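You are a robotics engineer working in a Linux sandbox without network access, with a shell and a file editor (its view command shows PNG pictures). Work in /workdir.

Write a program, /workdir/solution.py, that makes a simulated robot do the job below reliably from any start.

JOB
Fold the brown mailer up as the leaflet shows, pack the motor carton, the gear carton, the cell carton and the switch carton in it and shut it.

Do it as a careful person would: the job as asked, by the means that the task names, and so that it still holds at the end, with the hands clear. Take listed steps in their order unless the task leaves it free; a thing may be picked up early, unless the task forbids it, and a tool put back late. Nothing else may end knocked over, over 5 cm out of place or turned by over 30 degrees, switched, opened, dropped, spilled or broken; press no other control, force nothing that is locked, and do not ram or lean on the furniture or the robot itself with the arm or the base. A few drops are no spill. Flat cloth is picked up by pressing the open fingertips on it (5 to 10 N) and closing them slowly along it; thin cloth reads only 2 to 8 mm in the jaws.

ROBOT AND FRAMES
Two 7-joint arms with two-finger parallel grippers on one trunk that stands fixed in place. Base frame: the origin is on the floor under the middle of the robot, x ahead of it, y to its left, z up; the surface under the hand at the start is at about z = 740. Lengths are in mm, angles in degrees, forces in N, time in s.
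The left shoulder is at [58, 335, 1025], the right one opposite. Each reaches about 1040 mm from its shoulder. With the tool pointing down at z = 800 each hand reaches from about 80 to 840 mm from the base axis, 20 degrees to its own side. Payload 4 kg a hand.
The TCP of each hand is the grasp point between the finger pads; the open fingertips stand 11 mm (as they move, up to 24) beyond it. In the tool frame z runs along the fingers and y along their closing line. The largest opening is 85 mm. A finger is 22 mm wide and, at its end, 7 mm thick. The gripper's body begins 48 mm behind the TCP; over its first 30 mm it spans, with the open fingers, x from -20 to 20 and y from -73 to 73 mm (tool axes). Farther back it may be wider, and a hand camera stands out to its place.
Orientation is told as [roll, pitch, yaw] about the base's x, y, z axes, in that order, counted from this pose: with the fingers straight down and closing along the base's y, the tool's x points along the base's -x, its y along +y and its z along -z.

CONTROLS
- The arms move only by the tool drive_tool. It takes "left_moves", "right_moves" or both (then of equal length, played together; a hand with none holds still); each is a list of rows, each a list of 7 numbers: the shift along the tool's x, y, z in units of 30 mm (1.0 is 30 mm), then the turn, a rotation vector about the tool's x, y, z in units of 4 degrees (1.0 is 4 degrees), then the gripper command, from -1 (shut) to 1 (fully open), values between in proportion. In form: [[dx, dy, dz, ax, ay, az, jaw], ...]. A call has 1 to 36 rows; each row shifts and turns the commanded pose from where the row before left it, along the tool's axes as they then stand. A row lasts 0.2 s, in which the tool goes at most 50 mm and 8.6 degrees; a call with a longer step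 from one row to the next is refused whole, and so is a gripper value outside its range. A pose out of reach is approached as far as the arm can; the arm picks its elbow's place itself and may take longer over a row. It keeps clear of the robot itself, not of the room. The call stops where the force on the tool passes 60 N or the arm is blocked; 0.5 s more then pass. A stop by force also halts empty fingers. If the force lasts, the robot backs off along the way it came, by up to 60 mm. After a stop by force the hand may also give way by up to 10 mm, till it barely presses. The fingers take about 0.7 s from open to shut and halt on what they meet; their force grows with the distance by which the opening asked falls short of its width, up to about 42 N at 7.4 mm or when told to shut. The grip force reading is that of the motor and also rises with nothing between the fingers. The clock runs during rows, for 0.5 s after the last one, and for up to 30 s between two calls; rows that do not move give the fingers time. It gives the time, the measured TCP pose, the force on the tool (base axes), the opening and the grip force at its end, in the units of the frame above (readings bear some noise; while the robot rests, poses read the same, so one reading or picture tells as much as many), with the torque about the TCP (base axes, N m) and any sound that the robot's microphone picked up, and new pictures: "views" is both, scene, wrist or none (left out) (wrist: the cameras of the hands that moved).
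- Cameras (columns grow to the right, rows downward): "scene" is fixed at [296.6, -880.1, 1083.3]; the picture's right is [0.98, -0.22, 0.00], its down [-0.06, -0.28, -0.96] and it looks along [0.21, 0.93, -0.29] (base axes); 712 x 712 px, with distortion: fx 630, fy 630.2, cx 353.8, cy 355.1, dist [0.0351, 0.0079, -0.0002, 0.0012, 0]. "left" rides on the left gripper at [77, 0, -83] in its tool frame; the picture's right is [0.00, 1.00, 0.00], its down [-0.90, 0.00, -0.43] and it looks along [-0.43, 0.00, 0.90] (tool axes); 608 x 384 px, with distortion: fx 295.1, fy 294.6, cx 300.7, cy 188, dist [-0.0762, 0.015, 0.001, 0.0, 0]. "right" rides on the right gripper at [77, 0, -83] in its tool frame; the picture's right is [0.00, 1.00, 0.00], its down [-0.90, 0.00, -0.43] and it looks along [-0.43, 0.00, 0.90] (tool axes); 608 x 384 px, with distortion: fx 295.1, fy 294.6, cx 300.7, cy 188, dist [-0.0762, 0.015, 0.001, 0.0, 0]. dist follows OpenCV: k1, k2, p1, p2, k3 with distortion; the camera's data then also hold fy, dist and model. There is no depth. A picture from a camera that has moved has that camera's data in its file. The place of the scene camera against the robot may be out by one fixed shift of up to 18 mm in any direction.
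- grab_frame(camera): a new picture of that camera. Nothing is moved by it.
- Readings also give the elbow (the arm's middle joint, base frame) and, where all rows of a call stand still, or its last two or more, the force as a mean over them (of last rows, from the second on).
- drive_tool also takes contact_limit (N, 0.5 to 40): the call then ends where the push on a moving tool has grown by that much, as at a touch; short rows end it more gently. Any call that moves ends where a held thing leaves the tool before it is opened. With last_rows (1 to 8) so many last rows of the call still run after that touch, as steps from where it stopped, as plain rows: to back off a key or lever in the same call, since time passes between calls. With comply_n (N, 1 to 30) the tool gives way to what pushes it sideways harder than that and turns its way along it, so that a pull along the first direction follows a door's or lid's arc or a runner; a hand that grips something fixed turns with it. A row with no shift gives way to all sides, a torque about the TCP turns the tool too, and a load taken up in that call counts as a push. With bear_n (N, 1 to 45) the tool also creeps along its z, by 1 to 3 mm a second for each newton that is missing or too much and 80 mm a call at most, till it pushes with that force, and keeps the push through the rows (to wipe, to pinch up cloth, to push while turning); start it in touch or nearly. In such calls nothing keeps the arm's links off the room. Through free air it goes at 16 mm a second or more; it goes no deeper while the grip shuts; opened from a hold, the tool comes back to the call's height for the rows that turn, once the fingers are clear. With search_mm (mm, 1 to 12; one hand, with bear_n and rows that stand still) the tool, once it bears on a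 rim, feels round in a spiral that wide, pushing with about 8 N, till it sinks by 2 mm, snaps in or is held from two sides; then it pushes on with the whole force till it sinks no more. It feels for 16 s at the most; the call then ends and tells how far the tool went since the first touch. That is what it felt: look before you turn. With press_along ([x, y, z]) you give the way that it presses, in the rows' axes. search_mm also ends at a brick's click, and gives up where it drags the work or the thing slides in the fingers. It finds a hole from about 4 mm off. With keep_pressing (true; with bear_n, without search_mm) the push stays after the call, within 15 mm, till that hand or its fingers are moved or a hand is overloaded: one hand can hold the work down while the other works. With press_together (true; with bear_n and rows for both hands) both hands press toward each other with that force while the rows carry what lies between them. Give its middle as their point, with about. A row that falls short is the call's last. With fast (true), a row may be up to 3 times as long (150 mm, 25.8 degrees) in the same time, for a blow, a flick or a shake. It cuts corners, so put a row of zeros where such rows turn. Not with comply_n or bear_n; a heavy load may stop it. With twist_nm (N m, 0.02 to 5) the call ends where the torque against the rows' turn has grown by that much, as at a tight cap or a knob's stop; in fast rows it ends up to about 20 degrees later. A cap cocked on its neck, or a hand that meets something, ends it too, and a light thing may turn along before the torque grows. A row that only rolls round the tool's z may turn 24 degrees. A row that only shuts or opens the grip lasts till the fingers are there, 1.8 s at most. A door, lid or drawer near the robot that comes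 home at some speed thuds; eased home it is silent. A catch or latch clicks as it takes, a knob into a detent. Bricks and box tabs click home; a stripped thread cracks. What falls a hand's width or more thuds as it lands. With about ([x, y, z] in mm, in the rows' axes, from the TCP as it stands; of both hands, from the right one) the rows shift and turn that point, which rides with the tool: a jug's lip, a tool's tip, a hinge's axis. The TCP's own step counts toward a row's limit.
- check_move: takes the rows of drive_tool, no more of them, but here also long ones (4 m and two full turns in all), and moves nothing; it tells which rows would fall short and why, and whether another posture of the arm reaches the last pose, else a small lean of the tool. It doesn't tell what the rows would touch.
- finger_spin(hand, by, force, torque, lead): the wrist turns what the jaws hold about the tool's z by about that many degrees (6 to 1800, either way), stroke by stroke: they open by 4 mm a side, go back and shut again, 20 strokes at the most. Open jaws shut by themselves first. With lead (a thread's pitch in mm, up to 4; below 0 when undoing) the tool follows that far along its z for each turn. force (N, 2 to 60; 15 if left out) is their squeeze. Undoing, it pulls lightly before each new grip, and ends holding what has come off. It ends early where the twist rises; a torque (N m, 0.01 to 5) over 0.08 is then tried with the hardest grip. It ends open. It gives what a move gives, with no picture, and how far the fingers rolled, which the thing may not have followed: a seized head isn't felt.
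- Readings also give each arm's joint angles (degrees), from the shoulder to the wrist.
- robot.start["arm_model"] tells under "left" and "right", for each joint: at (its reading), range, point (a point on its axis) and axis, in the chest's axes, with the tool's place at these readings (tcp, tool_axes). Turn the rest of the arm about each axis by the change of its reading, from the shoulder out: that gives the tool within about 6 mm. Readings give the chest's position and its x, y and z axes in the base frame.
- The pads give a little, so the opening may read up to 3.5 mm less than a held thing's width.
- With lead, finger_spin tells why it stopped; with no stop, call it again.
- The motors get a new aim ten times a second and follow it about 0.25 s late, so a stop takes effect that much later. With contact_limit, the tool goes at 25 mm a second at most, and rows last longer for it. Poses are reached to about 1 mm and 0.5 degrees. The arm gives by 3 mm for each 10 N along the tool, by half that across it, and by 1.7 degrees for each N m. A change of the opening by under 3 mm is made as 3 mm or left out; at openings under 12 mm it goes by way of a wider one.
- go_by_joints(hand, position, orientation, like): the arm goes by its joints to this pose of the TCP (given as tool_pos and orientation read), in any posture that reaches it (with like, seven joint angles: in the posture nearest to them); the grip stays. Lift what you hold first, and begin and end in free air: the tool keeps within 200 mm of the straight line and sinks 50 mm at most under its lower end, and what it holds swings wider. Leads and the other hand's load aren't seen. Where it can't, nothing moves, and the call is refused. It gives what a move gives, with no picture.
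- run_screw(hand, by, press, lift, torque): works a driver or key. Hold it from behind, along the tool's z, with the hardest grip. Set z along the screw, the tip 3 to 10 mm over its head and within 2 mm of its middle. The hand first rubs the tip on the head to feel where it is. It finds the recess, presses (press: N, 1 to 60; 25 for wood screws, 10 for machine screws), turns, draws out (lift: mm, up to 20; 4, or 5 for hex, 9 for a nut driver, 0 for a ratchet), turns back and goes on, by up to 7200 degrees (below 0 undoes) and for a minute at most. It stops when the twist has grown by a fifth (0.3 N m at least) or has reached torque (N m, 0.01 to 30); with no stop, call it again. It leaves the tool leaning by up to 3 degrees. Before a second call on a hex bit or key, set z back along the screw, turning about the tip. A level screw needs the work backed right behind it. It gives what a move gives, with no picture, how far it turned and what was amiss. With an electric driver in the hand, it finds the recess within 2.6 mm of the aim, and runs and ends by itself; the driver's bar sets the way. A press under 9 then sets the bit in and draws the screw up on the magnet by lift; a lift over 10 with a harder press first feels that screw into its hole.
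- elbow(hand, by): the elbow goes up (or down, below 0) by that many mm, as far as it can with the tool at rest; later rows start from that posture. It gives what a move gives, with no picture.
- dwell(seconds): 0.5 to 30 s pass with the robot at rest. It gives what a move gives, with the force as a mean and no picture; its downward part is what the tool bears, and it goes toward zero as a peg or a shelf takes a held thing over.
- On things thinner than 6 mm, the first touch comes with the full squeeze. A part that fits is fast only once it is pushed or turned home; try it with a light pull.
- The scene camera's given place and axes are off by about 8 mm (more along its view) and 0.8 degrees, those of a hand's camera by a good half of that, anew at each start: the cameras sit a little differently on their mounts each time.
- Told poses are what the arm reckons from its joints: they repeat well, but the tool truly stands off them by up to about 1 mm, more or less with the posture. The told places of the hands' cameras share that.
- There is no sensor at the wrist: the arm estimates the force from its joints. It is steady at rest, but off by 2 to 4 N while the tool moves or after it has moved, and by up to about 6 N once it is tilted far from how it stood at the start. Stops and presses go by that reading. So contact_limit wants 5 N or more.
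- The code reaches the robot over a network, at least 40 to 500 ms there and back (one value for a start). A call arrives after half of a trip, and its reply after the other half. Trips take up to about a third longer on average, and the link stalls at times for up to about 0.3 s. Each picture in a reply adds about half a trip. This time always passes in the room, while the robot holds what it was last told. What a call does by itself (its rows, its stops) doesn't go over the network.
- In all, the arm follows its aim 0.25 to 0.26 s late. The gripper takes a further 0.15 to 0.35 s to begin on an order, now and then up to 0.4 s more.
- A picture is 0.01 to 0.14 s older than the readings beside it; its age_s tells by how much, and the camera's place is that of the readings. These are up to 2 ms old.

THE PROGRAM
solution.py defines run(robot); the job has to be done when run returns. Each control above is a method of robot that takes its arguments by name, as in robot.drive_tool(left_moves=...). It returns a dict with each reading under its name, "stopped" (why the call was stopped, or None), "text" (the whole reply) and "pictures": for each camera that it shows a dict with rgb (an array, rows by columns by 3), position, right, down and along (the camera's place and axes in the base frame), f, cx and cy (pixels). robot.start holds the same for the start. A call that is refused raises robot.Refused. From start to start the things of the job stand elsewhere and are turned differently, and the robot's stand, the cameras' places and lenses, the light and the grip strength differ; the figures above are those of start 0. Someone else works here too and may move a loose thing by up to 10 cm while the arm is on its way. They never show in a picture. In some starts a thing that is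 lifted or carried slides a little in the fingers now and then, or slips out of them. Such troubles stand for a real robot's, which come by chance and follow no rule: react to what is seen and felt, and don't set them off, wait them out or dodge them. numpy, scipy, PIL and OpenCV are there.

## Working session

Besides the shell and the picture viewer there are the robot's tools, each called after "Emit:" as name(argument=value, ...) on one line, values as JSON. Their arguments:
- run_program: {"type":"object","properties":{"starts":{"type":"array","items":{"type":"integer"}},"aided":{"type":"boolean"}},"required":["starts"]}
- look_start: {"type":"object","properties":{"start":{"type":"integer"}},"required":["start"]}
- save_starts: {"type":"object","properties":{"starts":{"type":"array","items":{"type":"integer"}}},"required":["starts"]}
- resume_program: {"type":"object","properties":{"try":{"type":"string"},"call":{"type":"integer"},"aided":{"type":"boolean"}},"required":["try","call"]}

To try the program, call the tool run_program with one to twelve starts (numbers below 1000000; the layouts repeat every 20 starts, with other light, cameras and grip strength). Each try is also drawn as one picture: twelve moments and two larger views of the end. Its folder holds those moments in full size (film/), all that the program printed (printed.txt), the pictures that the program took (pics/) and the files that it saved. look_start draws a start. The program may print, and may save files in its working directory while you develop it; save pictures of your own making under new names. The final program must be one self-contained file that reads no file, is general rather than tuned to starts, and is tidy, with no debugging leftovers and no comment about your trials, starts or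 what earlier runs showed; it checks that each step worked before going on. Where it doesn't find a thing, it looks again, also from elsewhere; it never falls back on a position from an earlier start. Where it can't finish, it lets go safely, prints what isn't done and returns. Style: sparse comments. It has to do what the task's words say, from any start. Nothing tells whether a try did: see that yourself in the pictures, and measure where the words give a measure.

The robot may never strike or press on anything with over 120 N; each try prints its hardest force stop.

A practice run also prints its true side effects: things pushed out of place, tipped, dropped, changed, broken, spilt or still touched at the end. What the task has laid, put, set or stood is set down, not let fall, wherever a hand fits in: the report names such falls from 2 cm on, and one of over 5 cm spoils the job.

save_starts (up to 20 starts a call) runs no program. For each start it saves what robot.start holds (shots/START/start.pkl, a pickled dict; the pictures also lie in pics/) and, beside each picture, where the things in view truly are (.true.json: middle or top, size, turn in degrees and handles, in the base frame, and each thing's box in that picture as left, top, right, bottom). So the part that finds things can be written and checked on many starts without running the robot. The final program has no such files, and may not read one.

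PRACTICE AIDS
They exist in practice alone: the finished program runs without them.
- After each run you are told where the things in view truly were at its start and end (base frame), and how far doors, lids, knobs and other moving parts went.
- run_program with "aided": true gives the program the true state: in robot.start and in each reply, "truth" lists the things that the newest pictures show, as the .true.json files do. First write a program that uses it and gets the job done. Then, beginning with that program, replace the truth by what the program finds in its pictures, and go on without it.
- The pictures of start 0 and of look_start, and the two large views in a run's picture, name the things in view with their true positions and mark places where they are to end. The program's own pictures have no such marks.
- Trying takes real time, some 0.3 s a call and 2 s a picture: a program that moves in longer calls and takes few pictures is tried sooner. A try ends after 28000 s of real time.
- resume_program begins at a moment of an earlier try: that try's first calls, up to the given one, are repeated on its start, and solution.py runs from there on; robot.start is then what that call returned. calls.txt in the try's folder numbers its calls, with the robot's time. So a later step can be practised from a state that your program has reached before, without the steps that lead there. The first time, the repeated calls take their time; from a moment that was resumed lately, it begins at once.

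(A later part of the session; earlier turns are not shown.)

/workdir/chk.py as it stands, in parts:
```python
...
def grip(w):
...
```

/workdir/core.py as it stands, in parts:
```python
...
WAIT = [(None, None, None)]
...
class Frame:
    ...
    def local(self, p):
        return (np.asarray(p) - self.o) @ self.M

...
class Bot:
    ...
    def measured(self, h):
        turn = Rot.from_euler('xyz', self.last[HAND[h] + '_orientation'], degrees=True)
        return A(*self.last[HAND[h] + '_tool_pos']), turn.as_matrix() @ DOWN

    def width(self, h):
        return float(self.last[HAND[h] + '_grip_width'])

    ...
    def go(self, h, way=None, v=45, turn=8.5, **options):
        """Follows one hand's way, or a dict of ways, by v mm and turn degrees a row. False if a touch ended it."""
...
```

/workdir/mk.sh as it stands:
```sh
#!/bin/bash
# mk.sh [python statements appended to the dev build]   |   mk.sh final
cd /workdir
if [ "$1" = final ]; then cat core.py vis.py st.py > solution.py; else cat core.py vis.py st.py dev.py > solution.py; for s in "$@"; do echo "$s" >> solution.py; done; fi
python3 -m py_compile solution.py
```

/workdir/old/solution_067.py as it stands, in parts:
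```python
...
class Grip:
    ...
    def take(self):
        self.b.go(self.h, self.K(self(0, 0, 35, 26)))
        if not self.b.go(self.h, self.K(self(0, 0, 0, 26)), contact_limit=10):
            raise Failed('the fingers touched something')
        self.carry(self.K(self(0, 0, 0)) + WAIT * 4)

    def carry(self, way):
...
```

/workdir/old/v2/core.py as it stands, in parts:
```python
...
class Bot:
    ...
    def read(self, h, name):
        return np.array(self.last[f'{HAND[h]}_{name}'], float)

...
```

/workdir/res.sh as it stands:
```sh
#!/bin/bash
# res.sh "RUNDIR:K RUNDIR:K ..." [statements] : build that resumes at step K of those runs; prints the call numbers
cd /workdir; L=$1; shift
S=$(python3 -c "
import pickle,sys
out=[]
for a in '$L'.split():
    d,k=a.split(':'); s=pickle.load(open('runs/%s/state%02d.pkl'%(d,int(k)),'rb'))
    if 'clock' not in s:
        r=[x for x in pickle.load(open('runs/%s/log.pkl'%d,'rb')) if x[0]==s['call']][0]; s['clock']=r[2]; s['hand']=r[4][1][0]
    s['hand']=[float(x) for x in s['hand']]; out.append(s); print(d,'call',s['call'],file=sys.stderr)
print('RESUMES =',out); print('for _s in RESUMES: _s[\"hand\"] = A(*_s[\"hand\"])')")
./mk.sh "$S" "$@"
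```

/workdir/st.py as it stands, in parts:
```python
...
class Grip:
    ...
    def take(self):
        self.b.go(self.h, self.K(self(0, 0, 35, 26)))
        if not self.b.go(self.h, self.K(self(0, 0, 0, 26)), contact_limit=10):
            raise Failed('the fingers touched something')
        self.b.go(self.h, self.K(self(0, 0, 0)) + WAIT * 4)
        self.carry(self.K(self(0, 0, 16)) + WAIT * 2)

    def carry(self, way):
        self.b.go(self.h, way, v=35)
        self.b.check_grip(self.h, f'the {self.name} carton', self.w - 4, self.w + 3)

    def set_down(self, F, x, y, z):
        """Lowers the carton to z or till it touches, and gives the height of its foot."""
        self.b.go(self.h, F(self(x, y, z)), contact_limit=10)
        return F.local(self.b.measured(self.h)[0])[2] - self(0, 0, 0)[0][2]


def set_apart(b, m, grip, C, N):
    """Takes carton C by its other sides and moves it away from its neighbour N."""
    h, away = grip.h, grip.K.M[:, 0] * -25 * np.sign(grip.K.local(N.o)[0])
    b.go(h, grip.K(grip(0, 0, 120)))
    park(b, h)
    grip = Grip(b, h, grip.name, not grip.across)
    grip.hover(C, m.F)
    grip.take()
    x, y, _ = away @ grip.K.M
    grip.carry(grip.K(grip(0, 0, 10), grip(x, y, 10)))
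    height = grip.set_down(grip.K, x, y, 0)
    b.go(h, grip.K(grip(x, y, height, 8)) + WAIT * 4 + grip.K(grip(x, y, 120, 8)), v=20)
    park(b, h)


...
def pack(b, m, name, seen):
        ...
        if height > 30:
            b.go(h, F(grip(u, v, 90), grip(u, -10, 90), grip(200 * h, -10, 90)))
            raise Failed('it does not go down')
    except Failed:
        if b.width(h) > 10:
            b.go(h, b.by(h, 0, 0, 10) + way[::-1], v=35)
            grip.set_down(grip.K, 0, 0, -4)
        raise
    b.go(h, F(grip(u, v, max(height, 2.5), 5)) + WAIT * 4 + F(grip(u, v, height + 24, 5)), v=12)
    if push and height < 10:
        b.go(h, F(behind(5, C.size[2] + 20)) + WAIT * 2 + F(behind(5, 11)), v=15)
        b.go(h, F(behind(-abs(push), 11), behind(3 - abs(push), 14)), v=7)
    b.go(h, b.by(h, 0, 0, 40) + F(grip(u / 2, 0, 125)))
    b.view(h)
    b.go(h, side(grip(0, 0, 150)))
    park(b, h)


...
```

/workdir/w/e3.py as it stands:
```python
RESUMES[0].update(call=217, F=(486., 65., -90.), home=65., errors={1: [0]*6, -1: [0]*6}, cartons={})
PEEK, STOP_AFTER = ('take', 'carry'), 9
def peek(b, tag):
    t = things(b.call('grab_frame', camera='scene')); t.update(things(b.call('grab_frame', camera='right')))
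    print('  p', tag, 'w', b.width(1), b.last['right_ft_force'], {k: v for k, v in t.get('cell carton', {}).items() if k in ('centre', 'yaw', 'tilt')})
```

Emit:
resume_program(try="067_start124", call=217, aided=true)

```text
start 124: the program ran to its end; ended at 795 s after 179 calls; force stops 0; side effects: none; picture: runs/068_start124/film.png
truly, at the start (base frame, mm): brown mailer middle [422.0, 76.0, 741.0], turned -144.0 degrees; motor carton middle [466.0, 429.0, 755.0], turned 90.0 degrees; brown mailer inside top [424.0, 73.0, 743.0], turned -144.0 degrees; gear carton middle [349.0, -292.0, 754.0], turned 30.0 degrees; cell carton middle [393.0, -368.0, 753.0], turned 26.0 degrees; switch carton middle [379.0, 423.0, 753.0], turned 95.0 degrees; brown mailer tuck flap middle [568.0, -127.0, 741.0], turned to -0.0 degrees (shut 90.0, open 0.0); brown mailer lid middle [521.0, -62.0, 741.0], turned to -0.0 degrees (shut 90.0, open 0.0); brown mailer right lid wing middle [442.0, -120.0, 741.0], turned to 0.0 degrees (shut 90.0, open 0.0); brown mailer left lid wing middle [601.0, -5.0, 741.0], turned to 0.0 degrees (shut 90.0, open 0.0); brown mailer back wall middle [472.0, 6.0, 741.0], turned to -0.0 degrees (shut 90.0, open 0.0); brown mailer left front ear middle [462.0, 208.0, 741.0], turned to -0.0 degrees (shut 90.0, open 0.0); brown mailer right back ear middle [382.0, -57.0, 741.0], turned to 0.0 degrees (shut 90.0, open 0.0); brown mailer left wall top middle [543.0, 164.0, 741.0], turned to 0.0 degrees (shut 90.0, open 0.0); brown mailer left inner wall middle [569.0, 182.0, 741.0], turned to 0.0 degrees (shut 90.0, open 0.0); brown mailer left outer wall middle [517.0, 145.0, 741.0], turned to -0.0 degrees (shut 90.0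, open 0.0)
truly, at the end (base frame, mm): brown mailer middle [486.0, 65.0, 741.0], turned -90.0 degrees; motor carton middle [504.0, 119.0, 754.0], turned 0.0 degrees; brown mailer inside top [490.0, 65.0, 743.0], turned -90.0 degrees; gear carton middle [505.0, 9.0, 753.0], turned 179.0 degrees; cell carton middle [461.0, 63.0, 752.0], turned 90.0 degrees; switch carton middle [508.0, 62.0, 752.0], turned -1.0 degrees; brown mailer right lid wing middle [545.0, -34.0, 855.0], turned to -1.4 degrees (shut 90.0, open 0.0); brown mailer left lid wing middle [545.0, 163.0, 855.0], turned to 0.2 degrees (shut 90.0, open 0.0); white kit tray middle [422.0, 426.0, 745.0], turned 94.0 degrees; white kit tray middle [370.0, -330.0, 745.0], turned 30.0 degrees; brown mailer tuck flap middle [547.0, 65.0, 935.0], turned to 0.3 degrees (shut 90.0, open 0.0); brown mailer right wall top middle [486.0, -20.0, 800.0], turned to 84.0 degrees (shut 90.0, open 0.0); brown mailer left wall top middle [486.0, 150.0, 800.0], turned to 86.8 degrees (shut 90.0, open 0.0); brown mailer right outer wall middle [486.0, -24.0, 771.0], turned to 89.5 degrees (shut 90.0, open 0.0); brown mailer left outer wall middle [486.0, 153.0, 771.0], turned to 89.5 degrees (shut 90.0, open 0.0); brown mailer right front ear middle [454.0, -20.0, 769.0], turned to 89.5 degrees (shut 90.0, open 0.0)
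truly, parts that move: brown mailer tuck flap turns from 90 (shut) to 0 (open) degrees: -0 at the start, -0 to 0.4 on the way, 0.3 at the end; brown mailer lid turns from 90 (shut) to 0 (open) degrees: -0 at the start, -8.2 to 6 on the way, -1.2 at the end; brown mailer right lid wing turns from 90 (shut) to 0 (open) degrees: 0 at the start, -2.4 to 0.6 on the way, -1.4 at the end; brown mailer left lid wing turns from 90 (shut) to 0 (open) degrees: 0 at the start, 0 to 0.3 on the way, 0.2 at the end; brown mailer back wall turns from 90 (shut) to 0 (open) degrees: -0 at the start, -0.1 to 139 on the way, 89.4 at the end; brown mailer left front ear turns from 90 (shut) to 0 (open) degrees: -0 at the start, -0 to 143.2 on the way, 89.5 at the end; brown mailer right back ear turns from 90 (shut) to 0 (open) degrees: 0 at the start, 0 to 127.2 on the way, 89.5 at the end; brown mailer left wall top turns from 90 (shut) to 0 (open) degrees: 0 at the start, 0 to 98.9 on the way, 86.8 at the end
  p take:903 w 82.0 [-2.1, 0.9, 1.0] {'centre': [431.0, -297.0, 757.0], 'yaw': 46.0, 'tilt': 15}
  p take:904 w 82.0 [-0.9, 1.6, 2.1] {'centre': [431.0, -297.0, 757.0], 'yaw': 46.0, 'tilt': 15}
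  p take:906 w 60.0 [-0.8, 1.3, 2.4] {'centre': [431.0, -299.0, 757.0], 'yaw': 47.0, 'tilt': 16}
  p carry:910 w 60.0 [-1.0, 0.0, -1.9] {'centre': [431.0, -299.0, 772.0], 'yaw': 47.0, 'tilt': 16}
packing the cell carton: the cell carton is not in the right hand
  p take:903 w 82.8 [-2.2, -1.7, 2.3] {'centre': [434.0, -298.0, 757.0], 'yaw': 52.0, 'tilt': 14}
  p take:904 w 82.8 [-3.3, 0.0, 1.4] {'centre': [434.0, -298.0, 757.0], 'yaw': 52.0, 'tilt': 14}
  p take:906 w 59.6 [-3.5, 0.6, 3.7] {'centre': [433.0, -300.0, 757.0], 'yaw': 53.0, 'tilt': 15}
  p carry:910 w 59.6 [-1.1, -1.2, -1.1] {'centre': [434.0, -300.0, 772.0], 'yaw': 53.0, 'tilt': 15}
packing the cell carton: the cell carton is not in the right hand
  p take:903 w 82.4 [-1.5, 0.8, 0.9] {'centre': [436.0, -300.0, 756.0], 'yaw': 57.0, 'tilt': 14}
  p take:904 w 82.4 [-0.5, -0.3, 1.7] {'centre': [436.0, -300.0, 756.0], 'yaw': 57.0, 'tilt': 14}
  p take:906 w 59.6 [0.4, 0.3, 3.6] {'centre': [437.0, -302.0, 756.0], 'yaw': 61.0, 'tilt': 14}
  p carry:910 w 59.6 [-1.3, -0.1, 0.2] {'centre': [436.0, -303.0, 772.0], 'yaw': 61.0, 'tilt': 14}
packing the cell carton: the cell carton is not in the right hand
  p take:903 w 82.4 [-1.4, 0.1, 1.2] {'centre': [438.0, -302.0, 756.0], 'yaw': 65.0, 'tilt': 13}
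  p take:904 w 82.4 [-2.6, 0.7, 1.0] {'centre': [438.0, -302.0, 756.0], 'yaw': 65.0, 'tilt': 13}
  p take:906 w 59.2 [-3.0, 0.8, 1.7] {'centre': [439.0, -305.0, 756.0], 'yaw': 68.0, 'tilt': 14}
  p carry:910 w 58.8 [-2.0, 1.0, -1.7] {'centre': [439.0, -305.0, 771.0], 'yaw': 69.0, 'tilt': 13}
  p carry:910 w 58.8 [-1.3, 1.3, 0.3] {'centre': [476.0, -217.0, 796.0], 'yaw': 68.0, 'tilt': 13}
  p carry:910 w 58.8 [-0.4, -0.3, -0.8] {'centre': [480.0, -136.0, 833.0], 'yaw': 89.0, 'tilt': 13}
  p carry:910 w 58.8 [0.3, -0.3, -1.3] {'centre': [461.0, 63.0, 823.0], 'yaw': 89.0, 'tilt': 13}
  p take:903 w 0.0 [-0.4, -1.8, 0.3] {}
  p take:904 w 0.0 [-0.3, -1.8, 0.3] {}
  p take:906 w 0.0 [-0.4, -1.9, 0.3] {}
  p carry:910 w 0.0 [-0.4, -1.0, 0.9] {}
  p carry:910 w 0.0 [0.2, 0.1, 0.7] {}
  p carry:910 w 0.0 [-2.4, 0.6, 2.5] {'centre': [461.0, 63.0, 752.0], 'yaw': 90.0, 'tilt': 0}
  p carry:910 w 0.0 [-1.2, -0.2, 0.2] {}
end t 794.6 calls 396 clicks 0
```

```bash
cd /workdir && python3 - <<'E'
s=open('st.py').read()
def rep(a,b):
    global s
    assert s.count(a)==1,a
    s=s.replace(a,b)
rep('''        self.b.go(self.h, self.K(self(0, 0, 0)) + WAIT * 4)
        self.carry(self.K(self(0, 0, 16)) + WAIT * 2)
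''','''        self.carry(self.K(self(0, 0, 0)) + WAIT * 4)
''')
rep("self.w - 4, self.w + 3)\n", "self.w - 4, self.w + 10)\n")
rep('''        return F.local(self.b.measured(self.h)[0])[2] - self(0, 0, 0)[0][2]
''','''        return F.local(self.b.measured(self.h)[0])[2] - self(0, 0, 0)[0][2]

    def release(self, F, x, y, z, rise):
        """Opens just enough, also for a carton that hangs askew, and rises."""
        gap = 5 + max(self.b.width(self.h) - self.w, 0)
        self.b.go(self.h, F(self(x, y, z, gap)) + WAIT * 4 + F(self(x, y, z + rise, gap)), v=12)
''')
rep('''    height = grip.set_down(grip.K, x, y, 0)
    b.go(h, grip.K(grip(x, y, height, 8)) + WAIT * 4 + grip.K(grip(x, y, 120, 8)), v=20)
''','''    grip.release(grip.K, x, y, grip.set_down(grip.K, x, y, 0), 120)
''')
rep('''    b.go(h, F(grip(u, v, max(height, 2.5), 5)) + WAIT * 4 + F(grip(u, v, height + 24, 5)), v=12)
''','''    grip.release(F, u, v, max(height, 2.5), 24)
''')
open('st.py','w').write(s)
E
./res.sh "046_start51:8" "$(cat w/e3.py)" "STOP_AFTER=8; PEEK=('release','set_down')"
python3 - <<'E'
import cv2,numpy as np,glob,json
# last side look before the flaps are bent and the final low look, per start
rows=[]
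for d in sorted(glob.glob('runs/067_start*')):
    if '124' in d: continue
    P=sorted(glob.glob(d+'/pics/*_left.png')+glob.glob(d+'/pics/*_right.png'))
    ims=[cv2.imread(p) for p in P]
    rows.append(np.hstack([cv2.resize(ims[k][:300,100:500],None,fx=.55,fy=.55,interpolation=cv2.INTER_AREA) for k in (-10,-9,-1)]))
rows.append(rows[0]*0)
cv2.imwrite('w/m.png',np.hstack([np.vstack(rows[:5]),np.vstack(rows[5:])]))
E
```

```text
046_start51 call 200
```

Emit:
resume_program(try="067_start124", call=217, aided=true)

```text
start 124: the program ran to its end; ended at 631 s after 32 calls; force stops 0; side effects: none; picture: runs/069_start124/film.png
truly, at the start (base frame, mm): brown mailer middle [422.0, 76.0, 741.0], turned -144.0 degrees; motor carton middle [466.0, 429.0, 755.0], turned 90.0 degrees; brown mailer inside top [424.0, 73.0, 743.0], turned -144.0 degrees; gear carton middle [349.0, -292.0, 754.0], turned 30.0 degrees; cell carton middle [393.0, -368.0, 753.0], turned 26.0 degrees; switch carton middle [379.0, 423.0, 753.0], turned 95.0 degrees; brown mailer tuck flap middle [568.0, -127.0, 741.0], turned to -0.0 degrees (shut 90.0, open 0.0); brown mailer lid middle [521.0, -62.0, 741.0], turned to -0.0 degrees (shut 90.0, open 0.0); brown mailer right lid wing middle [442.0, -120.0, 741.0], turned to 0.0 degrees (shut 90.0, open 0.0); brown mailer left lid wing middle [601.0, -5.0, 741.0], turned to 0.0 degrees (shut 90.0, open 0.0); brown mailer back wall middle [472.0, 6.0, 741.0], turned to -0.0 degrees (shut 90.0, open 0.0); brown mailer left front ear middle [462.0, 208.0, 741.0], turned to -0.0 degrees (shut 90.0, open 0.0); brown mailer right back ear middle [382.0, -57.0, 741.0], turned to 0.0 degrees (shut 90.0, open 0.0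); brown mailer left wall top middle [543.0, 164.0, 741.0], turned to 0.0 degrees (shut 90.0, open 0.0); brown mailer left inner wall middle [569.0, 182.0, 741.0], turned to 0.0 degrees (shut 90.0, open 0.0); brown mailer left outer wall middle [517.0, 145.0, 741.0], turned to -0.0 degrees (shut 90.0, open 0.0)
truly, at the end (base frame, mm): brown mailer middle [486.0, 65.0, 741.0], turned -90.0 degrees; motor carton middle [503.0, 119.0, 754.0], turned 0.0 degrees; brown mailer inside top [490.0, 65.0, 743.0], turned -90.0 degrees; gear carton middle [505.0, 10.0, 753.0], turned 179.0 degrees; cell carton middle [462.0, 63.0, 752.0], turned 89.0 degrees; switch carton middle [379.0, 423.0, 753.0], turned 95.0 degrees; brown mailer right lid wing middle [545.0, -34.0, 855.0], turned to -1.4 degrees (shut 90.0, open 0.0); brown mailer left lid wing middle [545.0, 163.0, 855.0], turned to 0.2 degrees (shut 90.0, open 0.0); white kit tray middle [422.0, 426.0, 745.0], turned 94.0 degrees; white kit tray middle [371.0, -330.0, 745.0], turned 30.0 degrees; brown mailer tuck flap middle [547.0, 65.0, 935.0], turned to 0.3 degrees (shut 90.0, open 0.0); brown mailer right wall top middle [486.0, -20.0, 800.0], turned to 84.0 degrees (shut 90.0, open 0.0); brown mailer left wall top middle [486.0, 150.0, 800.0], turned to 86.8 degrees (shut 90.0, open 0.0); brown mailer right outer wall middle [486.0, -24.0, 771.0], turned to 89.5 degrees (shut 90.0, open 0.0); brown mailer left outer wall middle [486.0, 153.0, 771.0], turned to 89.5 degrees (shut 90.0, open 0.0); brown mailer right front ear middle [454.0, -20.0, 769.0], turned to 89.5 degrees (shut 90.0, open 0.0)
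truly, parts that move: brown mailer tuck flap turns from 90 (shut) to 0 (open) degrees: -0 at the start, -0 to 0.3 on the way, 0.3 at the end; brown mailer lid turns from 90 (shut) to 0 (open) degrees: -0 at the start, -1.2 to -0 on the way, -1.2 at the end; brown mailer right lid wing turns from 90 (shut) to 0 (open) degrees: 0 at the start, -1.4 to 0 on the way, -1.4 at the end; brown mailer left lid wing turns from 90 (shut) to 0 (open) degrees: 0 at the start, 0 to 0.2 on the way, 0.2 at the end; brown mailer back wall turns from 90 (shut) to 0 (open) degrees: -0 at the start, -0 to 89.4 on the way, 89.4 at the end; brown mailer left front ear turns from 90 (shut) to 0 (open) degrees: -0 at the start, -0 to 89.5 on the way, 89.5 at the end; brown mailer right back ear turns from 90 (shut) to 0 (open) degrees: 0 at the start, 0 to 89.5 on the way, 89.5 at the end; brown mailer left wall top turns from 90 (shut) to 0 (open) degrees: 0 at the start, 0 to 86.8 on the way, 86.8 at the end
  p set_down:914 w 59.2 [-0.9, -1.7, 1.2] {'centre': [462.0, 63.0, 757.0], 'yaw': 88.0, 'tilt': 11}
  p release:920 w 64.8 [-0.3, 0.3, 0.3] {'centre': [462.0, 63.0, 752.0], 'yaw': 89.0, 'tilt': 0}
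end t 631.4 calls 249 clicks 0
```

View /workdir/w/m.png

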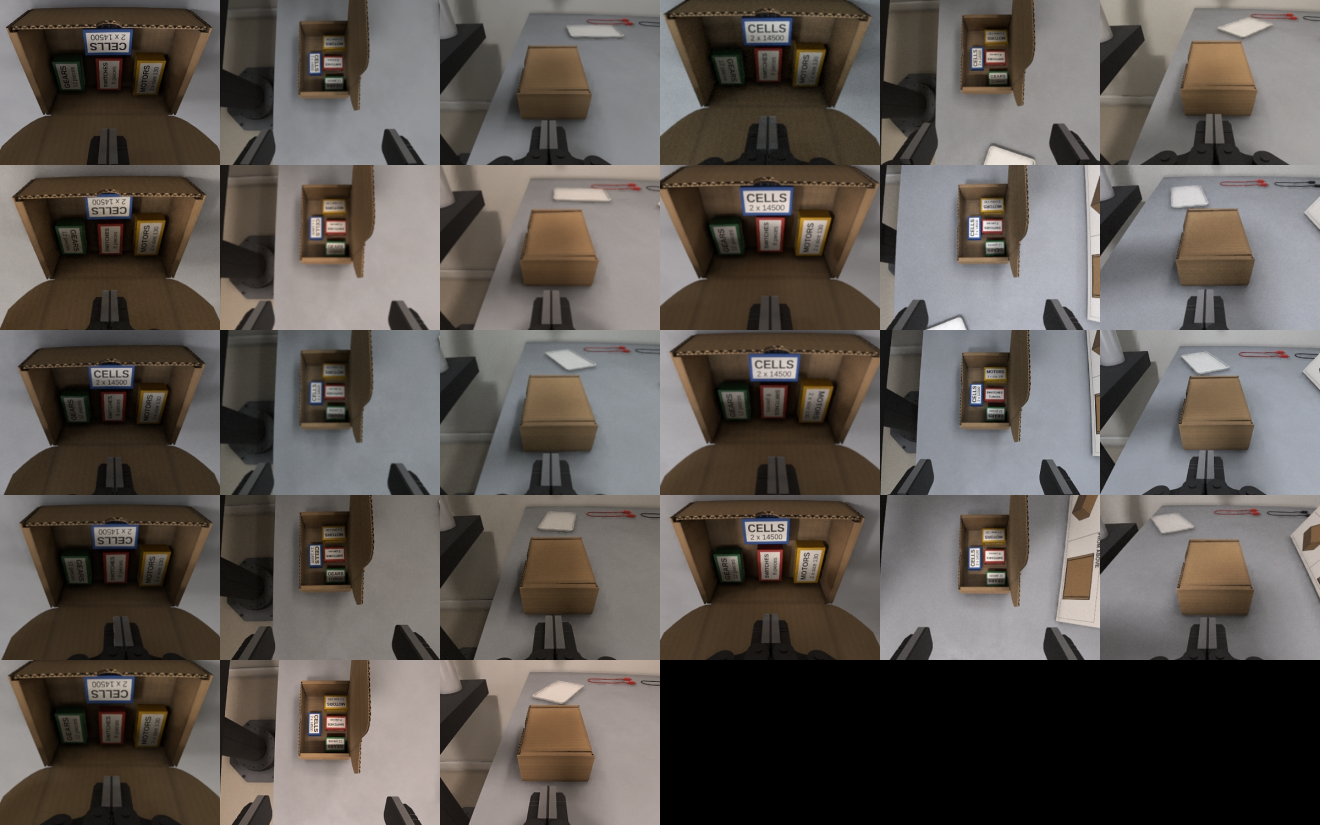

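```bash
cd /workdir && ./mk.sh final && awk 'length>120{print FILENAME": "FNR}' solution.py; cp solution.py old/solution_070.py; cat > ends.py <<'E'
import cv2,numpy as np,glob,sys
# ends.py RUN : per start the look into the packed box and the last low look -> w/m.png
tiles=[]
for d in sorted(glob.glob('runs/%s_start*'%sys.argv[1])):
    P=sorted(glob.glob(d+'/pics/*_left.png')+glob.glob(d+'/pics/*_right.png'))
    t=np.hstack([cv2.resize(cv2.imread(P[k])[:300,100:500],None,fx=.5,fy=.5,interpolation=cv2.INTER_AREA) for k in (-10,-1)])
    cv2.putText(t,d.split('start')[1],(3,14),0,.5,(0,255,255)); tiles.append(t)
while len(tiles)%3: tiles.append(tiles[0]*0)
cv2.imwrite('w/m.png',np.vstack([np.hstack(tiles[k:k+3]) for k in range(0,len(tiles),3)]))
E
```

```text
(no output)
```

Emit:
run_program(starts=[130,131,132,133,134,135,136,137,138,139], aided=false)

```text
start 130: the program ran to its end; ended at 851 s after 306 calls; force stops 0; side effects: none; picture: runs/070_start130/film.png
truly, at the start (base frame, mm): brown mailer middle [491.0, -98.0, 741.0], turned -72.0 degrees; motor carton middle [666.0, 206.0, 755.0], turned 0.0 degrees; brown mailer inside top [495.0, -96.0, 743.0], turned -72.0 degrees; gear carton middle [480.0, -385.0, 754.0], turned 12.0 degrees; cell carton middle [499.0, -471.0, 753.0], turned 8.0 degrees; switch carton middle [659.0, 294.0, 753.0], turned 5.0 degrees; brown mailer right front ear middle [446.0, -228.0, 741.0], turned to -0.0 degrees (shut 90.0, open 0.0); brown mailer right wall top middle [539.0, -240.0, 741.0], turned to 0.0 degrees (shut 90.0, open 0.0); brown mailer right outer wall middle [529.0, -209.0, 741.0], turned to -0.0 degrees (shut 90.0, open 0.0); brown mailer right inner wall middle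 [549.0, -270.0, 741.0], turned to 0.0 degrees (shut 90.0, open 0.0); brown mailer left inner wall middle [434.0, 75.0, 741.0], turned to 0.0 degrees (shut 90.0, open 0.0); brown mailer left wall top middle [444.0, 45.0, 741.0], turned to 0.0 degrees (shut 90.0, open 0.0); brown mailer left outer wall middle [454.0, 14.0, 741.0], turned to -0.0 degrees (shut 90.0, open 0.0); brown mailer front wall middle [411.0, -124.0, 741.0], turned to 0.0 degrees (shut 90.0, open 0.0); brown mailer right back ear middle [606.0, -175.0, 741.0], turned to 0.0 degrees (shut 90.0, open 0.0); brown mailer left back ear middle [537.0, 33.0, 741.0], turned to 0.0 degrees (shut 90.0, open 0.0)
truly, at the end (base frame, mm): brown mailer middle [473.0, -43.0, 741.0], turned -91.0 degrees; white kit tray middle [489.0, -428.0, 745.0], turned 12.0 degrees; brown mailer left wall top middle [475.0, 42.0, 800.0], turned to 85.0 degrees (shut 90.0, open 0.0); brown mailer right wall top middle [472.0, -128.0, 800.0], turned to 83.5 degrees (shut 90.0, open 0.0); brown mailer left outer wall middle [475.0, 46.0, 771.0], turned to 89.5 degrees (shut 90.0, open 0.0); brown mailer left lid wing middle [475.0, 35.0, 777.0], turned to 88.9 degrees (shut 90.0, open 0.0); brown mailer right outer wall middle [472.0, -131.0, 771.0], turned to 89.6 degrees (shut 90.0, open 0.0); brown mailer left inner wall middle [474.0, 39.0, 772.0], turned to 94.2 degrees (shut 90.0, open 0.0); brown mailer right lid wing middle [472.0, -120.0, 777.0], turned to 88.9 degrees (shut 90.0, open 0.0); brown mailer right inner wall middle [472.0, -124.0, 772.0], turned to 95.7 degrees (shut 90.0, open 0.0); white kit tray middle [662.0, 250.0, 745.0], turned 5.0 degrees; brown mailer lid middle [474.0, -43.0, 798.0], turned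 to 90.5 degrees (shut 90.0, open 0.0); brown mailer tuck flap middle [419.0, -42.0, 771.0], turned to 89.1 degrees (shut 90.0, open 0.0); brown mailer front wall middle [416.0, -42.0, 770.0], turned to 89.5 degrees (shut 90.0, open 0.0); brown mailer back wall middle [529.0, -44.0, 771.0], turned to 90.9 degrees (shut 90.0, open 0.0); red lead middle [703.0, 450.0, 743.0]
truly, parts that move: brown mailer right front ear turns from 90 (shut) to 0 (open) degrees: -0 at the start, -0 to 143.5 on the way, 89.5 at the end; brown mailer right wall top turns from 90 (shut) to 0 (open) degrees: 0 at the start, 0 to 99 on the way, 83.5 at the end; brown mailer right outer wall turns from 90 (shut) to 0 (open) degrees: -0 at the start, -2.8 to 94 on the way, 89.6 at the end; brown mailer right inner wall turns from 90 (shut) to 0 (open) degrees: 0 at the start, 0 to 100.8 on the way, 95.7 at the end; brown mailer left inner wall turns from 90 (shut) to 0 (open) degrees: 0 at the start, 0 to 100.8 on the way, 94.2 at the end; brown mailer left wall top turns from 90 (shut) to 0 (open) degrees: 0 at the start, -0.1 to 99 on the way, 85 at the end; brown mailer left outer wall turns from 90 (shut) to 0 (open) degrees: -0 at the start, -0 to 92.9 on the way, 89.5 at the end; brown mailer front wall turns from 90 (shut) to 0 (open) degrees: 0 at the start, -21.8 to 107.5 on the way, 89.5 at the end
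The mailer is folded, packed and shut.

start 131: the program ran to its end; ended at 857 s after 332 calls; force stops 0; side effects: none; picture: runs/070_start131/film.png
truly, at the start (base frame, mm): brown mailer middle [434.0, 18.0, 741.0], turned -114.0 degrees; motor carton middle [468.0, 342.0, 755.0], turned 104.0 degrees; brown mailer inside top [438.0, 16.0, 743.0], turned -114.0 degrees; gear carton middle [514.0, -375.0, 754.0], turned -84.0 degrees; cell carton middle [427.0, -384.0, 753.0], turned -89.0 degrees; switch carton middle [385.0, 315.0, 753.0], turned 108.0 degrees; brown mailer left inner wall middle [508.0, 184.0, 741.0], turned to 0.0 degrees (shut 90.0, open 0.0); brown mailer right lid wing middle [550.0, -141.0, 741.0], turned to 0.0 degrees (shut 90.0, open 0.0); brown mailer right back ear middle [467.0, -117.0, 741.0], turned to 0.0 degrees (shut 90.0, open 0.0); brown mailer left wall top middle [495.0, 155.0, 741.0], turned to 0.0 degrees (shut 90.0, open 0.0); brown mailer left outer wall middle [482.0, 125.0, 741.0], turned to -0.0 degrees (shut 90.0, open 0.0); white kit tray middle [471.0, -379.0, 745.0], turned -84.0 degrees; brown mailer left front ear middle [402.0, 152.0, 741.0], turned to -0.0 degrees (shut 90.0, open 0.0); brown mailer right inner wall middle [361.0, -148.0, 741.0], turned to 0.0 degrees (shut 90.0, open 0.0); white kit tray middle [427.0, 329.0, 745.0], turned 108.0 degrees; brown mailer right wall top middle [374.0, -119.0, 741.0], turned to 0.0 degrees (shut 90.0, open 0.0)
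truly, at the end (base frame, mm): brown mailer middle [472.0, -28.0, 741.0], turned -88.0 degrees; white kit tray middle [471.0, -379.0, 745.0], turned -84.0 degrees; white kit tray middle [427.0, 329.0, 745.0], turned 108.0 degrees; brown mailer right wall top middle [474.0, -113.0, 800.0], turned to 86.1 degrees (shut 90.0, open 0.0); brown mailer left wall top middle [470.0, 57.0, 800.0], turned to 81.5 degrees (shut 90.0, open 0.0); brown mailer right outer wall middle [474.0, -116.0, 771.0], turned to 89.5 degrees (shut 90.0, open 0.0); brown mailer left outer wall middle [470.0, 61.0, 771.0], turned to 89.6 degrees (shut 90.0, open 0.0); brown mailer right lid wing middle [474.0, -105.0, 777.0], turned to 88.9 degrees (shut 90.0, open 0.0); brown mailer left lid wing middle [470.0, 50.0, 777.0], turned to 88.9 degrees (shut 90.0, open 0.0); brown mailer right inner wall middle [474.0, -109.0, 771.0], turned to 93.2 degrees (shut 90.0, open 0.0); brown mailer left inner wall middle [470.0, 54.0, 772.0], turned to 97.8 degrees (shut 90.0, open 0.0); red lead middle [603.0, 450.0, 743.0]; brown mailer lid middle [473.0, -28.0, 798.0], turned to 90.4 degrees (shut 90.0, open 0.0); brown mailer tuck flap middle [418.0, -29.0, 771.0], turned to 89.1 degrees (shut 90.0, open 0.0); brown mailer front wall middle [415.0, -29.0, 770.0], turned to 89.4 degrees (shut 90.0, open 0.0); red plug middle [713.0, 424.0, 746.0], turned -90.0 degrees
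truly, parts that move: brown mailer left inner wall turns from 90 (shut) to 0 (open) degrees: 0 at the start, 0 to 100.7 on the way, 97.8 at the end; brown mailer right lid wing turns from 90 (shut) to 0 (open) degrees: 0 at the start, -1.9 to 119.6 on the way, 88.9 at the end; brown mailer right back ear turns from 90 (shut) to 0 (open) degrees: 0 at the start, -1.8 to 131.3 on the way, 89.5 at the end; brown mailer left wall top turns from 90 (shut) to 0 (open) degrees: 0 at the start, 0 to 99.1 on the way, 81.5 at the end; brown mailer left outer wall turns from 90 (shut) to 0 (open) degrees: -0 at the start, -0 to 93.1 on the way, 89.6 at the end; brown mailer left front ear turns from 90 (shut) to 0 (open) degrees: -0 at the start, -0 to 143.9 on the way, 89.5 at the end; brown mailer right inner wall turns from 90 (shut) to 0 (open) degrees: 0 at the start, 0 to 100.5 on the way, 93.2 at the end; brown mailer right wall top turns from 90 (shut) to 0 (open) degrees: 0 at the start, 0 to 99 on the way, 86.1 at the end
The mailer is folded, packed and shut.

start 132: the program ran to its end; ended at 848 s after 303 calls; force stops 0; side effects: none; picture: runs/070_start132/film.png
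truly, at the start (base frame, mm): brown mailer middle [503.0, 5.0, 741.0], turned -49.0 degrees; motor carton middle [468.0, 358.0, 755.0], turned -36.0 degrees; brown mailer inside top [506.0, 7.0, 743.0], turned -49.0 degrees; gear carton middle [547.0, -259.0, 754.0], turned -55.0 degrees; cell carton middle [474.0, -309.0, 753.0], turned -60.0 degrees; switch carton middle [514.0, 433.0, 753.0], turned -32.0 degrees; brown mailer right front ear middle [512.0, -133.0, 741.0], turned to -0.0 degrees (shut 90.0, open 0.0); white kit tray middle [510.0, -284.0, 745.0], turned -56.0 degrees; brown mailer right wall top middle [602.0, -108.0, 741.0], turned to 0.0 degrees (shut 90.0, open 0.0); brown mailer right inner wall middle [623.0, -132.0, 741.0], turned to 0.0 degrees (shut 90.0, open 0.0); brown mailer right outer wall middle [581.0, -83.0, 741.0], turned to -0.0 degrees (shut 90.0, open 0.0); brown mailer front wall middle [439.0, -52.0, 741.0], turned to 0.0 degrees (shut 90.0, open 0.0); white kit tray middle [491.0, 396.0, 745.0], turned -32.0 degrees; brown mailer left lid wing middle [566.0, 191.0, 741.0], turned to 0.0 degrees (shut 90.0, open 0.0); brown mailer left back ear middle [493.0, 143.0, 741.0], turned to 0.0 degrees (shut 90.0, open 0.0); brown mailer right back ear middle [639.0, -22.0, 741.0], turned to 0.0 degrees (shut 90.0, open 0.0)
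truly, at the end (base frame, mm): brown mailer middle [474.0, 51.0, 741.0], turned -87.0 degrees; white kit tray middle [491.0, 396.0, 745.0], turned -32.0 degrees; white kit tray middle [510.0, -284.0, 745.0], turned -56.0 degrees; brown mailer right wall top middle [478.0, -34.0, 800.0], turned to 84.7 degrees (shut 90.0, open 0.0); brown mailer left wall top middle [470.0, 136.0, 800.0], turned to 83.8 degrees (shut 90.0, open 0.0); brown mailer right outer wall middle [478.0, -37.0, 771.0], turned to 89.5 degrees (shut 90.0, open 0.0); brown mailer left outer wall middle [469.0, 140.0, 771.0], turned to 89.5 degrees (shut 90.0, open 0.0); brown mailer right lid wing middle [478.0, -26.0, 777.0], turned to 88.9 degrees (shut 90.0, open 0.0); brown mailer left lid wing middle [470.0, 129.0, 777.0], turned to 88.9 degrees (shut 90.0, open 0.0); brown mailer right inner wall middle [478.0, -30.0, 772.0], turned to 94.6 degrees (shut 90.0, open 0.0); brown mailer left inner wall middle [470.0, 133.0, 772.0], turned to 95.5 degrees (shut 90.0, open 0.0); brown mailer lid middle [474.0, 51.0, 798.0], turned to 90.4 degrees (shut 90.0, open 0.0); teal club t-shirt middle [719.0, -431.0, 772.0], its own corners (two of the hem, then the upper outer ends) [[715.0, -352.0, 741.0], [723.0, -424.0, 741.0], [621.0, -480.0, 741.0], [796.0, -376.0, 741.0]], the middle of its top edge [697.0, -515.0, 745.0], 20% lying open; brown mailer tuck flap middle [420.0, 49.0, 771.0], turned to 89.2 degrees (shut 90.0, open 0.0); brown mailer front wall middle [417.0, 48.0, 770.0], turned to 89.4 degrees (shut 90.0, open 0.0); brown mailer back wall middle [530.0, 54.0, 771.0], turned to 90.9 degrees (shut 90.0, open 0.0)
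truly, parts that move: brown mailer right front ear turns from 90 (shut) to 0 (open) degrees: -0 at the start, -0 to 140.5 on the way, 89.5 at the end; brown mailer right wall top turns from 90 (shut) to 0 (open) degrees: 0 at the start, 0 to 99.2 on the way, 84.7 at the end; brown mailer right inner wall turns from 90 (shut) to 0 (open) degrees: 0 at the start, 0 to 100.8 on the way, 94.6 at the end; brown mailer right outer wall turns from 90 (shut) to 0 (open) degrees: -0 at the start, -2.6 to 92.5 on the way, 89.5 at the end; brown mailer front wall turns from 90 (shut) to 0 (open) degrees: 0 at the start, -20.4 to 107.2 on the way, 89.4 at the end; brown mailer left lid wing turns from 90 (shut) to 0 (open) degrees: 0 at the start, -0.9 to 118.3 on the way, 88.9 at the end; brown mailer left back ear turns from 90 (shut) to 0 (open) degrees: 0 at the start, 0 to 133.8 on the way, 89.5 at the end; brown mailer right back ear turns from 90 (shut) to 0 (open) degrees: 0 at the start, -1.1 to 126.3 on the way, 89.5 at the end
The mailer is folded, packed and shut.

start 133: the program ran to its end; ended at 860 s after 315 calls; force stops 0; side effects: none; picture: runs/070_start133/film.png
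truly, at the start (base frame, mm): brown mailer middle [342.0, 44.0, 741.0], turned -61.0 degrees; motor carton middle [379.0, 433.0, 755.0], turned 178.0 degrees; brown mailer inside top [346.0, 46.0, 743.0], turned -61.0 degrees; gear carton middle [406.0, -422.0, 754.0], turned -162.0 degrees; cell carton middle [379.0, -338.0, 753.0], turned -166.0 degrees; switch carton middle [382.0, 345.0, 753.0], turned -178.0 degrees; brown mailer left lid wing middle [443.0, 213.0, 741.0], turned to 0.0 degrees (shut 90.0, open 0.0); brown mailer right inner wall middle [431.0, -115.0, 741.0], turned to 0.0 degrees (shut 90.0, open 0.0); brown mailer right wall top middle [416.0, -87.0, 741.0], turned to 0.0 degrees (shut 90.0, open 0.0); brown mailer tuck flap middle [560.0, 166.0, 741.0], turned to -0.0 degrees (shut 90.0, open 0.0); brown mailer right outer wall middle [400.0, -59.0, 741.0], turned to -0.0 degrees (shut 90.0, open 0.0); brown mailer lid middle [490.0, 126.0, 741.0], turned to -0.0 degrees (shut 90.0, open 0.0); brown mailer left back ear middle [362.0, 180.0, 741.0], turned to 0.0 degrees (shut 90.0, open 0.0); brown mailer right back ear middle [470.0, -11.0, 741.0], turned to 0.0 degrees (shut 90.0, open 0.0); white kit tray middle [381.0, 389.0, 745.0], turned -178.0 degrees; brown mailer right front ear middle [323.0, -93.0, 741.0], turned to -0.0 degrees (shut 90.0, open 0.0)
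truly, at the end (base frame, mm): white kit tray middle [392.0, -380.0, 745.0], turned -162.0 degrees; white kit tray middle [381.0, 389.0, 745.0], turned -178.0 degrees; brown mailer right wall top middle [473.0, -82.0, 800.0], turned to 84.4 degrees (shut 90.0, open 0.0); brown mailer left wall top middle [470.0, 88.0, 800.0], turned to 83.9 degrees (shut 90.0, open 0.0); brown mailer right outer wall middle [473.0, -86.0, 771.0], turned to 89.5 degrees (shut 90.0, open 0.0); brown mailer left outer wall middle [470.0, 91.0, 771.0], turned to 89.5 degrees (shut 90.0, open 0.0); brown mailer right lid wing middle [473.0, -74.0, 777.0], turned to 88.9 degrees (shut 90.0, open 0.0); brown mailer right inner wall middle [473.0, -78.0, 772.0], turned to 94.9 degrees (shut 90.0, open 0.0); brown mailer left lid wing middle [471.0, 80.0, 777.0], turned to 88.9 degrees (shut 90.0, open 0.0); brown mailer left inner wall middle [471.0, 84.0, 772.0], turned to 95.4 degrees (shut 90.0, open 0.0); red lead middle [553.0, 500.0, 743.0]; teal club t-shirt middle [620.0, -531.0, 772.0], its own corners (two of the hem, then the upper outer ends) [[615.0, -452.0, 741.0], [623.0, -524.0, 741.0], [521.0, -580.0, 741.0], [696.0, -476.0, 741.0]], the middle of its top edge [597.0, -615.0, 745.0], 20% lying open; brown mailer lid middle [472.0, 3.0, 798.0], turned to 90.6 degrees (shut 90.0, open 0.0); brown mailer tuck flap middle [418.0, 2.0, 771.0], turned to 89.0 degrees (shut 90.0, open 0.0); brown mailer front wall middle [415.0, 2.0, 770.0], turned to 89.4 degrees (shut 90.0, open 0.0); brown mailer back wall middle [528.0, 4.0, 771.0], turned to 91.0 degrees (shut 90.0, open 0.0)
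truly, parts that move: brown mailer left lid wing turns from 90 (shut) to 0 (open) degrees: 0 at the start, -0.4 to 119.5 on the way, 88.9 at the end; brown mailer right inner wall turns from 90 (shut) to 0 (open) degrees: 0 at the start, 0 to 109 on the way, 94.9 at the end; brown mailer right wall top turns from 90 (shut) to 0 (open) degrees: 0 at the start, 0 to 99 on the way, 84.4 at the end; brown mailer tuck flap turns from 90 (shut) to 0 (open) degrees: -0 at the start, -0 to 112 on the way, 89 at the end; brown mailer right outer wall turns from 90 (shut) to 0 (open) degrees: -0 at the start, -2.8 to 93 on the way, 89.5 at the end; brown mailer lid turns from 90 (shut) to 0 (open) degrees: -0 at the start, -9.1 to 90.6 on the way, 90.6 at the end; brown mailer left back ear turns from 90 (shut) to 0 (open) degrees: 0 at the start, 0 to 134.3 on the way, 89.5 at the end; brown mailer right back ear turns from 90 (shut) to 0 (open) degrees: 0 at the start, -1.4 to 129 on the way, 89.5 at the end
locking the left side: it found no way there; nothing moved
The mailer is folded, packed and shut.

start 134: the program ran to its end; ended at 766 s after 372 calls; force stops 0; side effects: none; picture: runs/070_start134/film.png
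truly, at the start (base frame, mm): brown mailer middle [558.0, -33.0, 741.0], turned -95.0 degrees; motor carton middle [634.0, 253.0, 755.0], turned -105.0 degrees; brown mailer inside top [562.0, -33.0, 743.0], turned -95.0 degrees; gear carton middle [632.0, -413.0, 754.0], turned -84.0 degrees; cell carton middle [544.0, -423.0, 753.0], turned -88.0 degrees; switch carton middle [720.0, 237.0, 753.0], turned -101.0 degrees; brown mailer left inner wall middle [573.0, 148.0, 741.0], turned to 0.0 degrees (shut 90.0, open 0.0); brown mailer left wall top middle [571.0, 116.0, 741.0], turned to 0.0 degrees (shut 90.0, open 0.0); brown mailer left front ear middle [483.0, 84.0, 741.0], turned to -0.0 degrees (shut 90.0, open 0.0); brown mailer left outer wall middle [568.0, 84.0, 741.0], turned to -0.0 degrees (shut 90.0, open 0.0); brown mailer left back ear middle [651.0, 70.0, 741.0], turned to 0.0 degrees (shut 90.0, open 0.0); white kit tray middle [677.0, 245.0, 745.0], turned -101.0 degrees; brown mailer right inner wall middle [543.0, -214.0, 741.0], turned to 0.0 degrees (shut 90.0, open 0.0); brown mailer front wall middle [473.0, -26.0, 741.0], turned to 0.0 degrees (shut 90.0, open 0.0); brown mailer right wall top middle [545.0, -182.0, 741.0], turned to 0.0 degrees (shut 90.0, open 0.0); brown mailer right front ear middle [465.0, -135.0, 741.0], turned to -0.0 degrees (shut 90.0, open 0.0)
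truly, at the end (base frame, mm): brown mailer middle [488.0, -69.0, 741.0], turned -85.0 degrees; motor carton middle [506.0, -13.0, 754.0], turned -174.0 degrees; brown mailer inside top [492.0, -68.0, 743.0], turned -85.0 degrees; gear carton middle [513.0, -120.0, 753.0], turned 3.0 degrees; cell carton middle [456.0, -71.0, 752.0], turned 96.0 degrees; switch carton middle [476.0, 75.0, 749.0], turned -179.0 degrees; brown mailer right lid wing middle [554.0, -162.0, 855.0], turned to -1.3 degrees (shut 90.0, open 0.0); brown mailer left lid wing middle [535.0, 34.0, 855.0], turned to 0.5 degrees (shut 90.0, open 0.0); brown mailer tuck flap middle [545.0, -64.0, 935.0], turned to 0.1 degrees (shut 90.0, open 0.0); brown mailer right wall top middle [495.0, -154.0, 800.0], turned to 85.9 degrees (shut 90.0, open 0.0); white kit tray middle [588.0, -418.0, 745.0], turned -84.0 degrees; brown mailer right outer wall middle [496.0, -157.0, 771.0], turned to 89.5 degrees (shut 90.0, open 0.0); brown mailer right front ear middle [463.0, -156.0, 769.0], turned to 89.5 degrees (shut 90.0, open 0.0); brown mailer right inner wall middle [495.0, -150.0, 771.0], turned to 93.4 degrees (shut 90.0, open 0.0); brown mailer left wall top middle [480.0, 16.0, 800.0], turned to 83.1 degrees (shut 90.0, open 0.0); brown mailer right back ear middle [527.0, -151.0, 769.0], turned to 89.5 degrees (shut 90.0, open 0.0)
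truly, parts that move: brown mailer left inner wall turns from 90 (shut) to 0 (open) degrees: 0 at the start, 0 to 100.7 on the way, 96.1 at the end; brown mailer left wall top turns from 90 (shut) to 0 (open) degrees: 0 at the start, -0.1 to 99.1 on the way, 83.1 at the end; brown mailer left front ear turns from 90 (shut) to 0 (open) degrees: -0 at the start, -0 to 141.8 on the way, 89.5 at the end; brown mailer left outer wall turns from 90 (shut) to 0 (open) degrees: -0 at the start, -0.2 to 93 on the way, 89.5 at the end; brown mailer left back ear turns from 90 (shut) to 0 (open) degrees: 0 at the start, 0 to 130.7 on the way, 89.5 at the end; brown mailer right inner wall turns from 90 (shut) to 0 (open) degrees: 0 at the start, 0 to 100.9 on the way, 93.4 at the end; brown mailer front wall turns from 90 (shut) to 0 (open) degrees: 0 at the start, -21.1 to 107.3 on the way, 89.4 at the end; brown mailer right wall top turns from 90 (shut) to 0 (open) degrees: 0 at the start, 0 to 98.8 on the way, 85.9 at the end
packing the switch carton: the switch carton is not in the left hand
packing the switch carton: the fingers touched something
packing the switch carton: the fingers touched something
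packing the switch carton: the fingers touched something
packing the switch carton: the fingers touched something
Not done (it did not work): packing the switch carton, bending the flaps, putting the wings in, shutting the lid

start 135: the program ran to its end; ended at 883 s after 305 calls; force stops 0; side effects: none; picture: runs/070_start135/film.png
truly, at the start (base frame, mm): brown mailer middle [491.0, 115.0, 741.0], turned -72.0 degrees; motor carton middle [561.0, 456.0, 755.0], turned 82.0 degrees; brown mailer inside top [494.0, 116.0, 743.0], turned -72.0 degrees; gear carton middle [514.0, -217.0, 754.0], turned 33.0 degrees; cell carton middle [561.0, -292.0, 753.0], turned 28.0 degrees; switch carton middle [473.0, 462.0, 753.0], turned 86.0 degrees; brown mailer right front ear middle [446.0, -16.0, 741.0], turned to -0.0 degrees (shut 90.0, open 0.0); brown mailer right inner wall middle [548.0, -58.0, 741.0], turned to 0.0 degrees (shut 90.0, open 0.0); brown mailer right wall top middle [538.0, -28.0, 741.0], turned to 0.0 degrees (shut 90.0, open 0.0); brown mailer left inner wall middle [433.0, 287.0, 741.0], turned to 0.0 degrees (shut 90.0, open 0.0); brown mailer left wall top middle [443.0, 257.0, 741.0], turned to 0.0 degrees (shut 90.0, open 0.0); brown mailer right outer wall middle [528.0, 3.0, 741.0], turned to -0.0 degrees (shut 90.0, open 0.0); brown mailer left outer wall middle [453.0, 226.0, 741.0], turned to -0.0 degrees (shut 90.0, open 0.0); brown mailer left back ear middle [536.0, 245.0, 741.0], turned to 0.0 degrees (shut 90.0, open 0.0); white kit tray middle [538.0, -255.0, 745.0], turned 32.0 degrees; brown mailer left front ear middle [376.0, 192.0, 741.0], turned to -0.0 degrees (shut 90.0, open 0.0)
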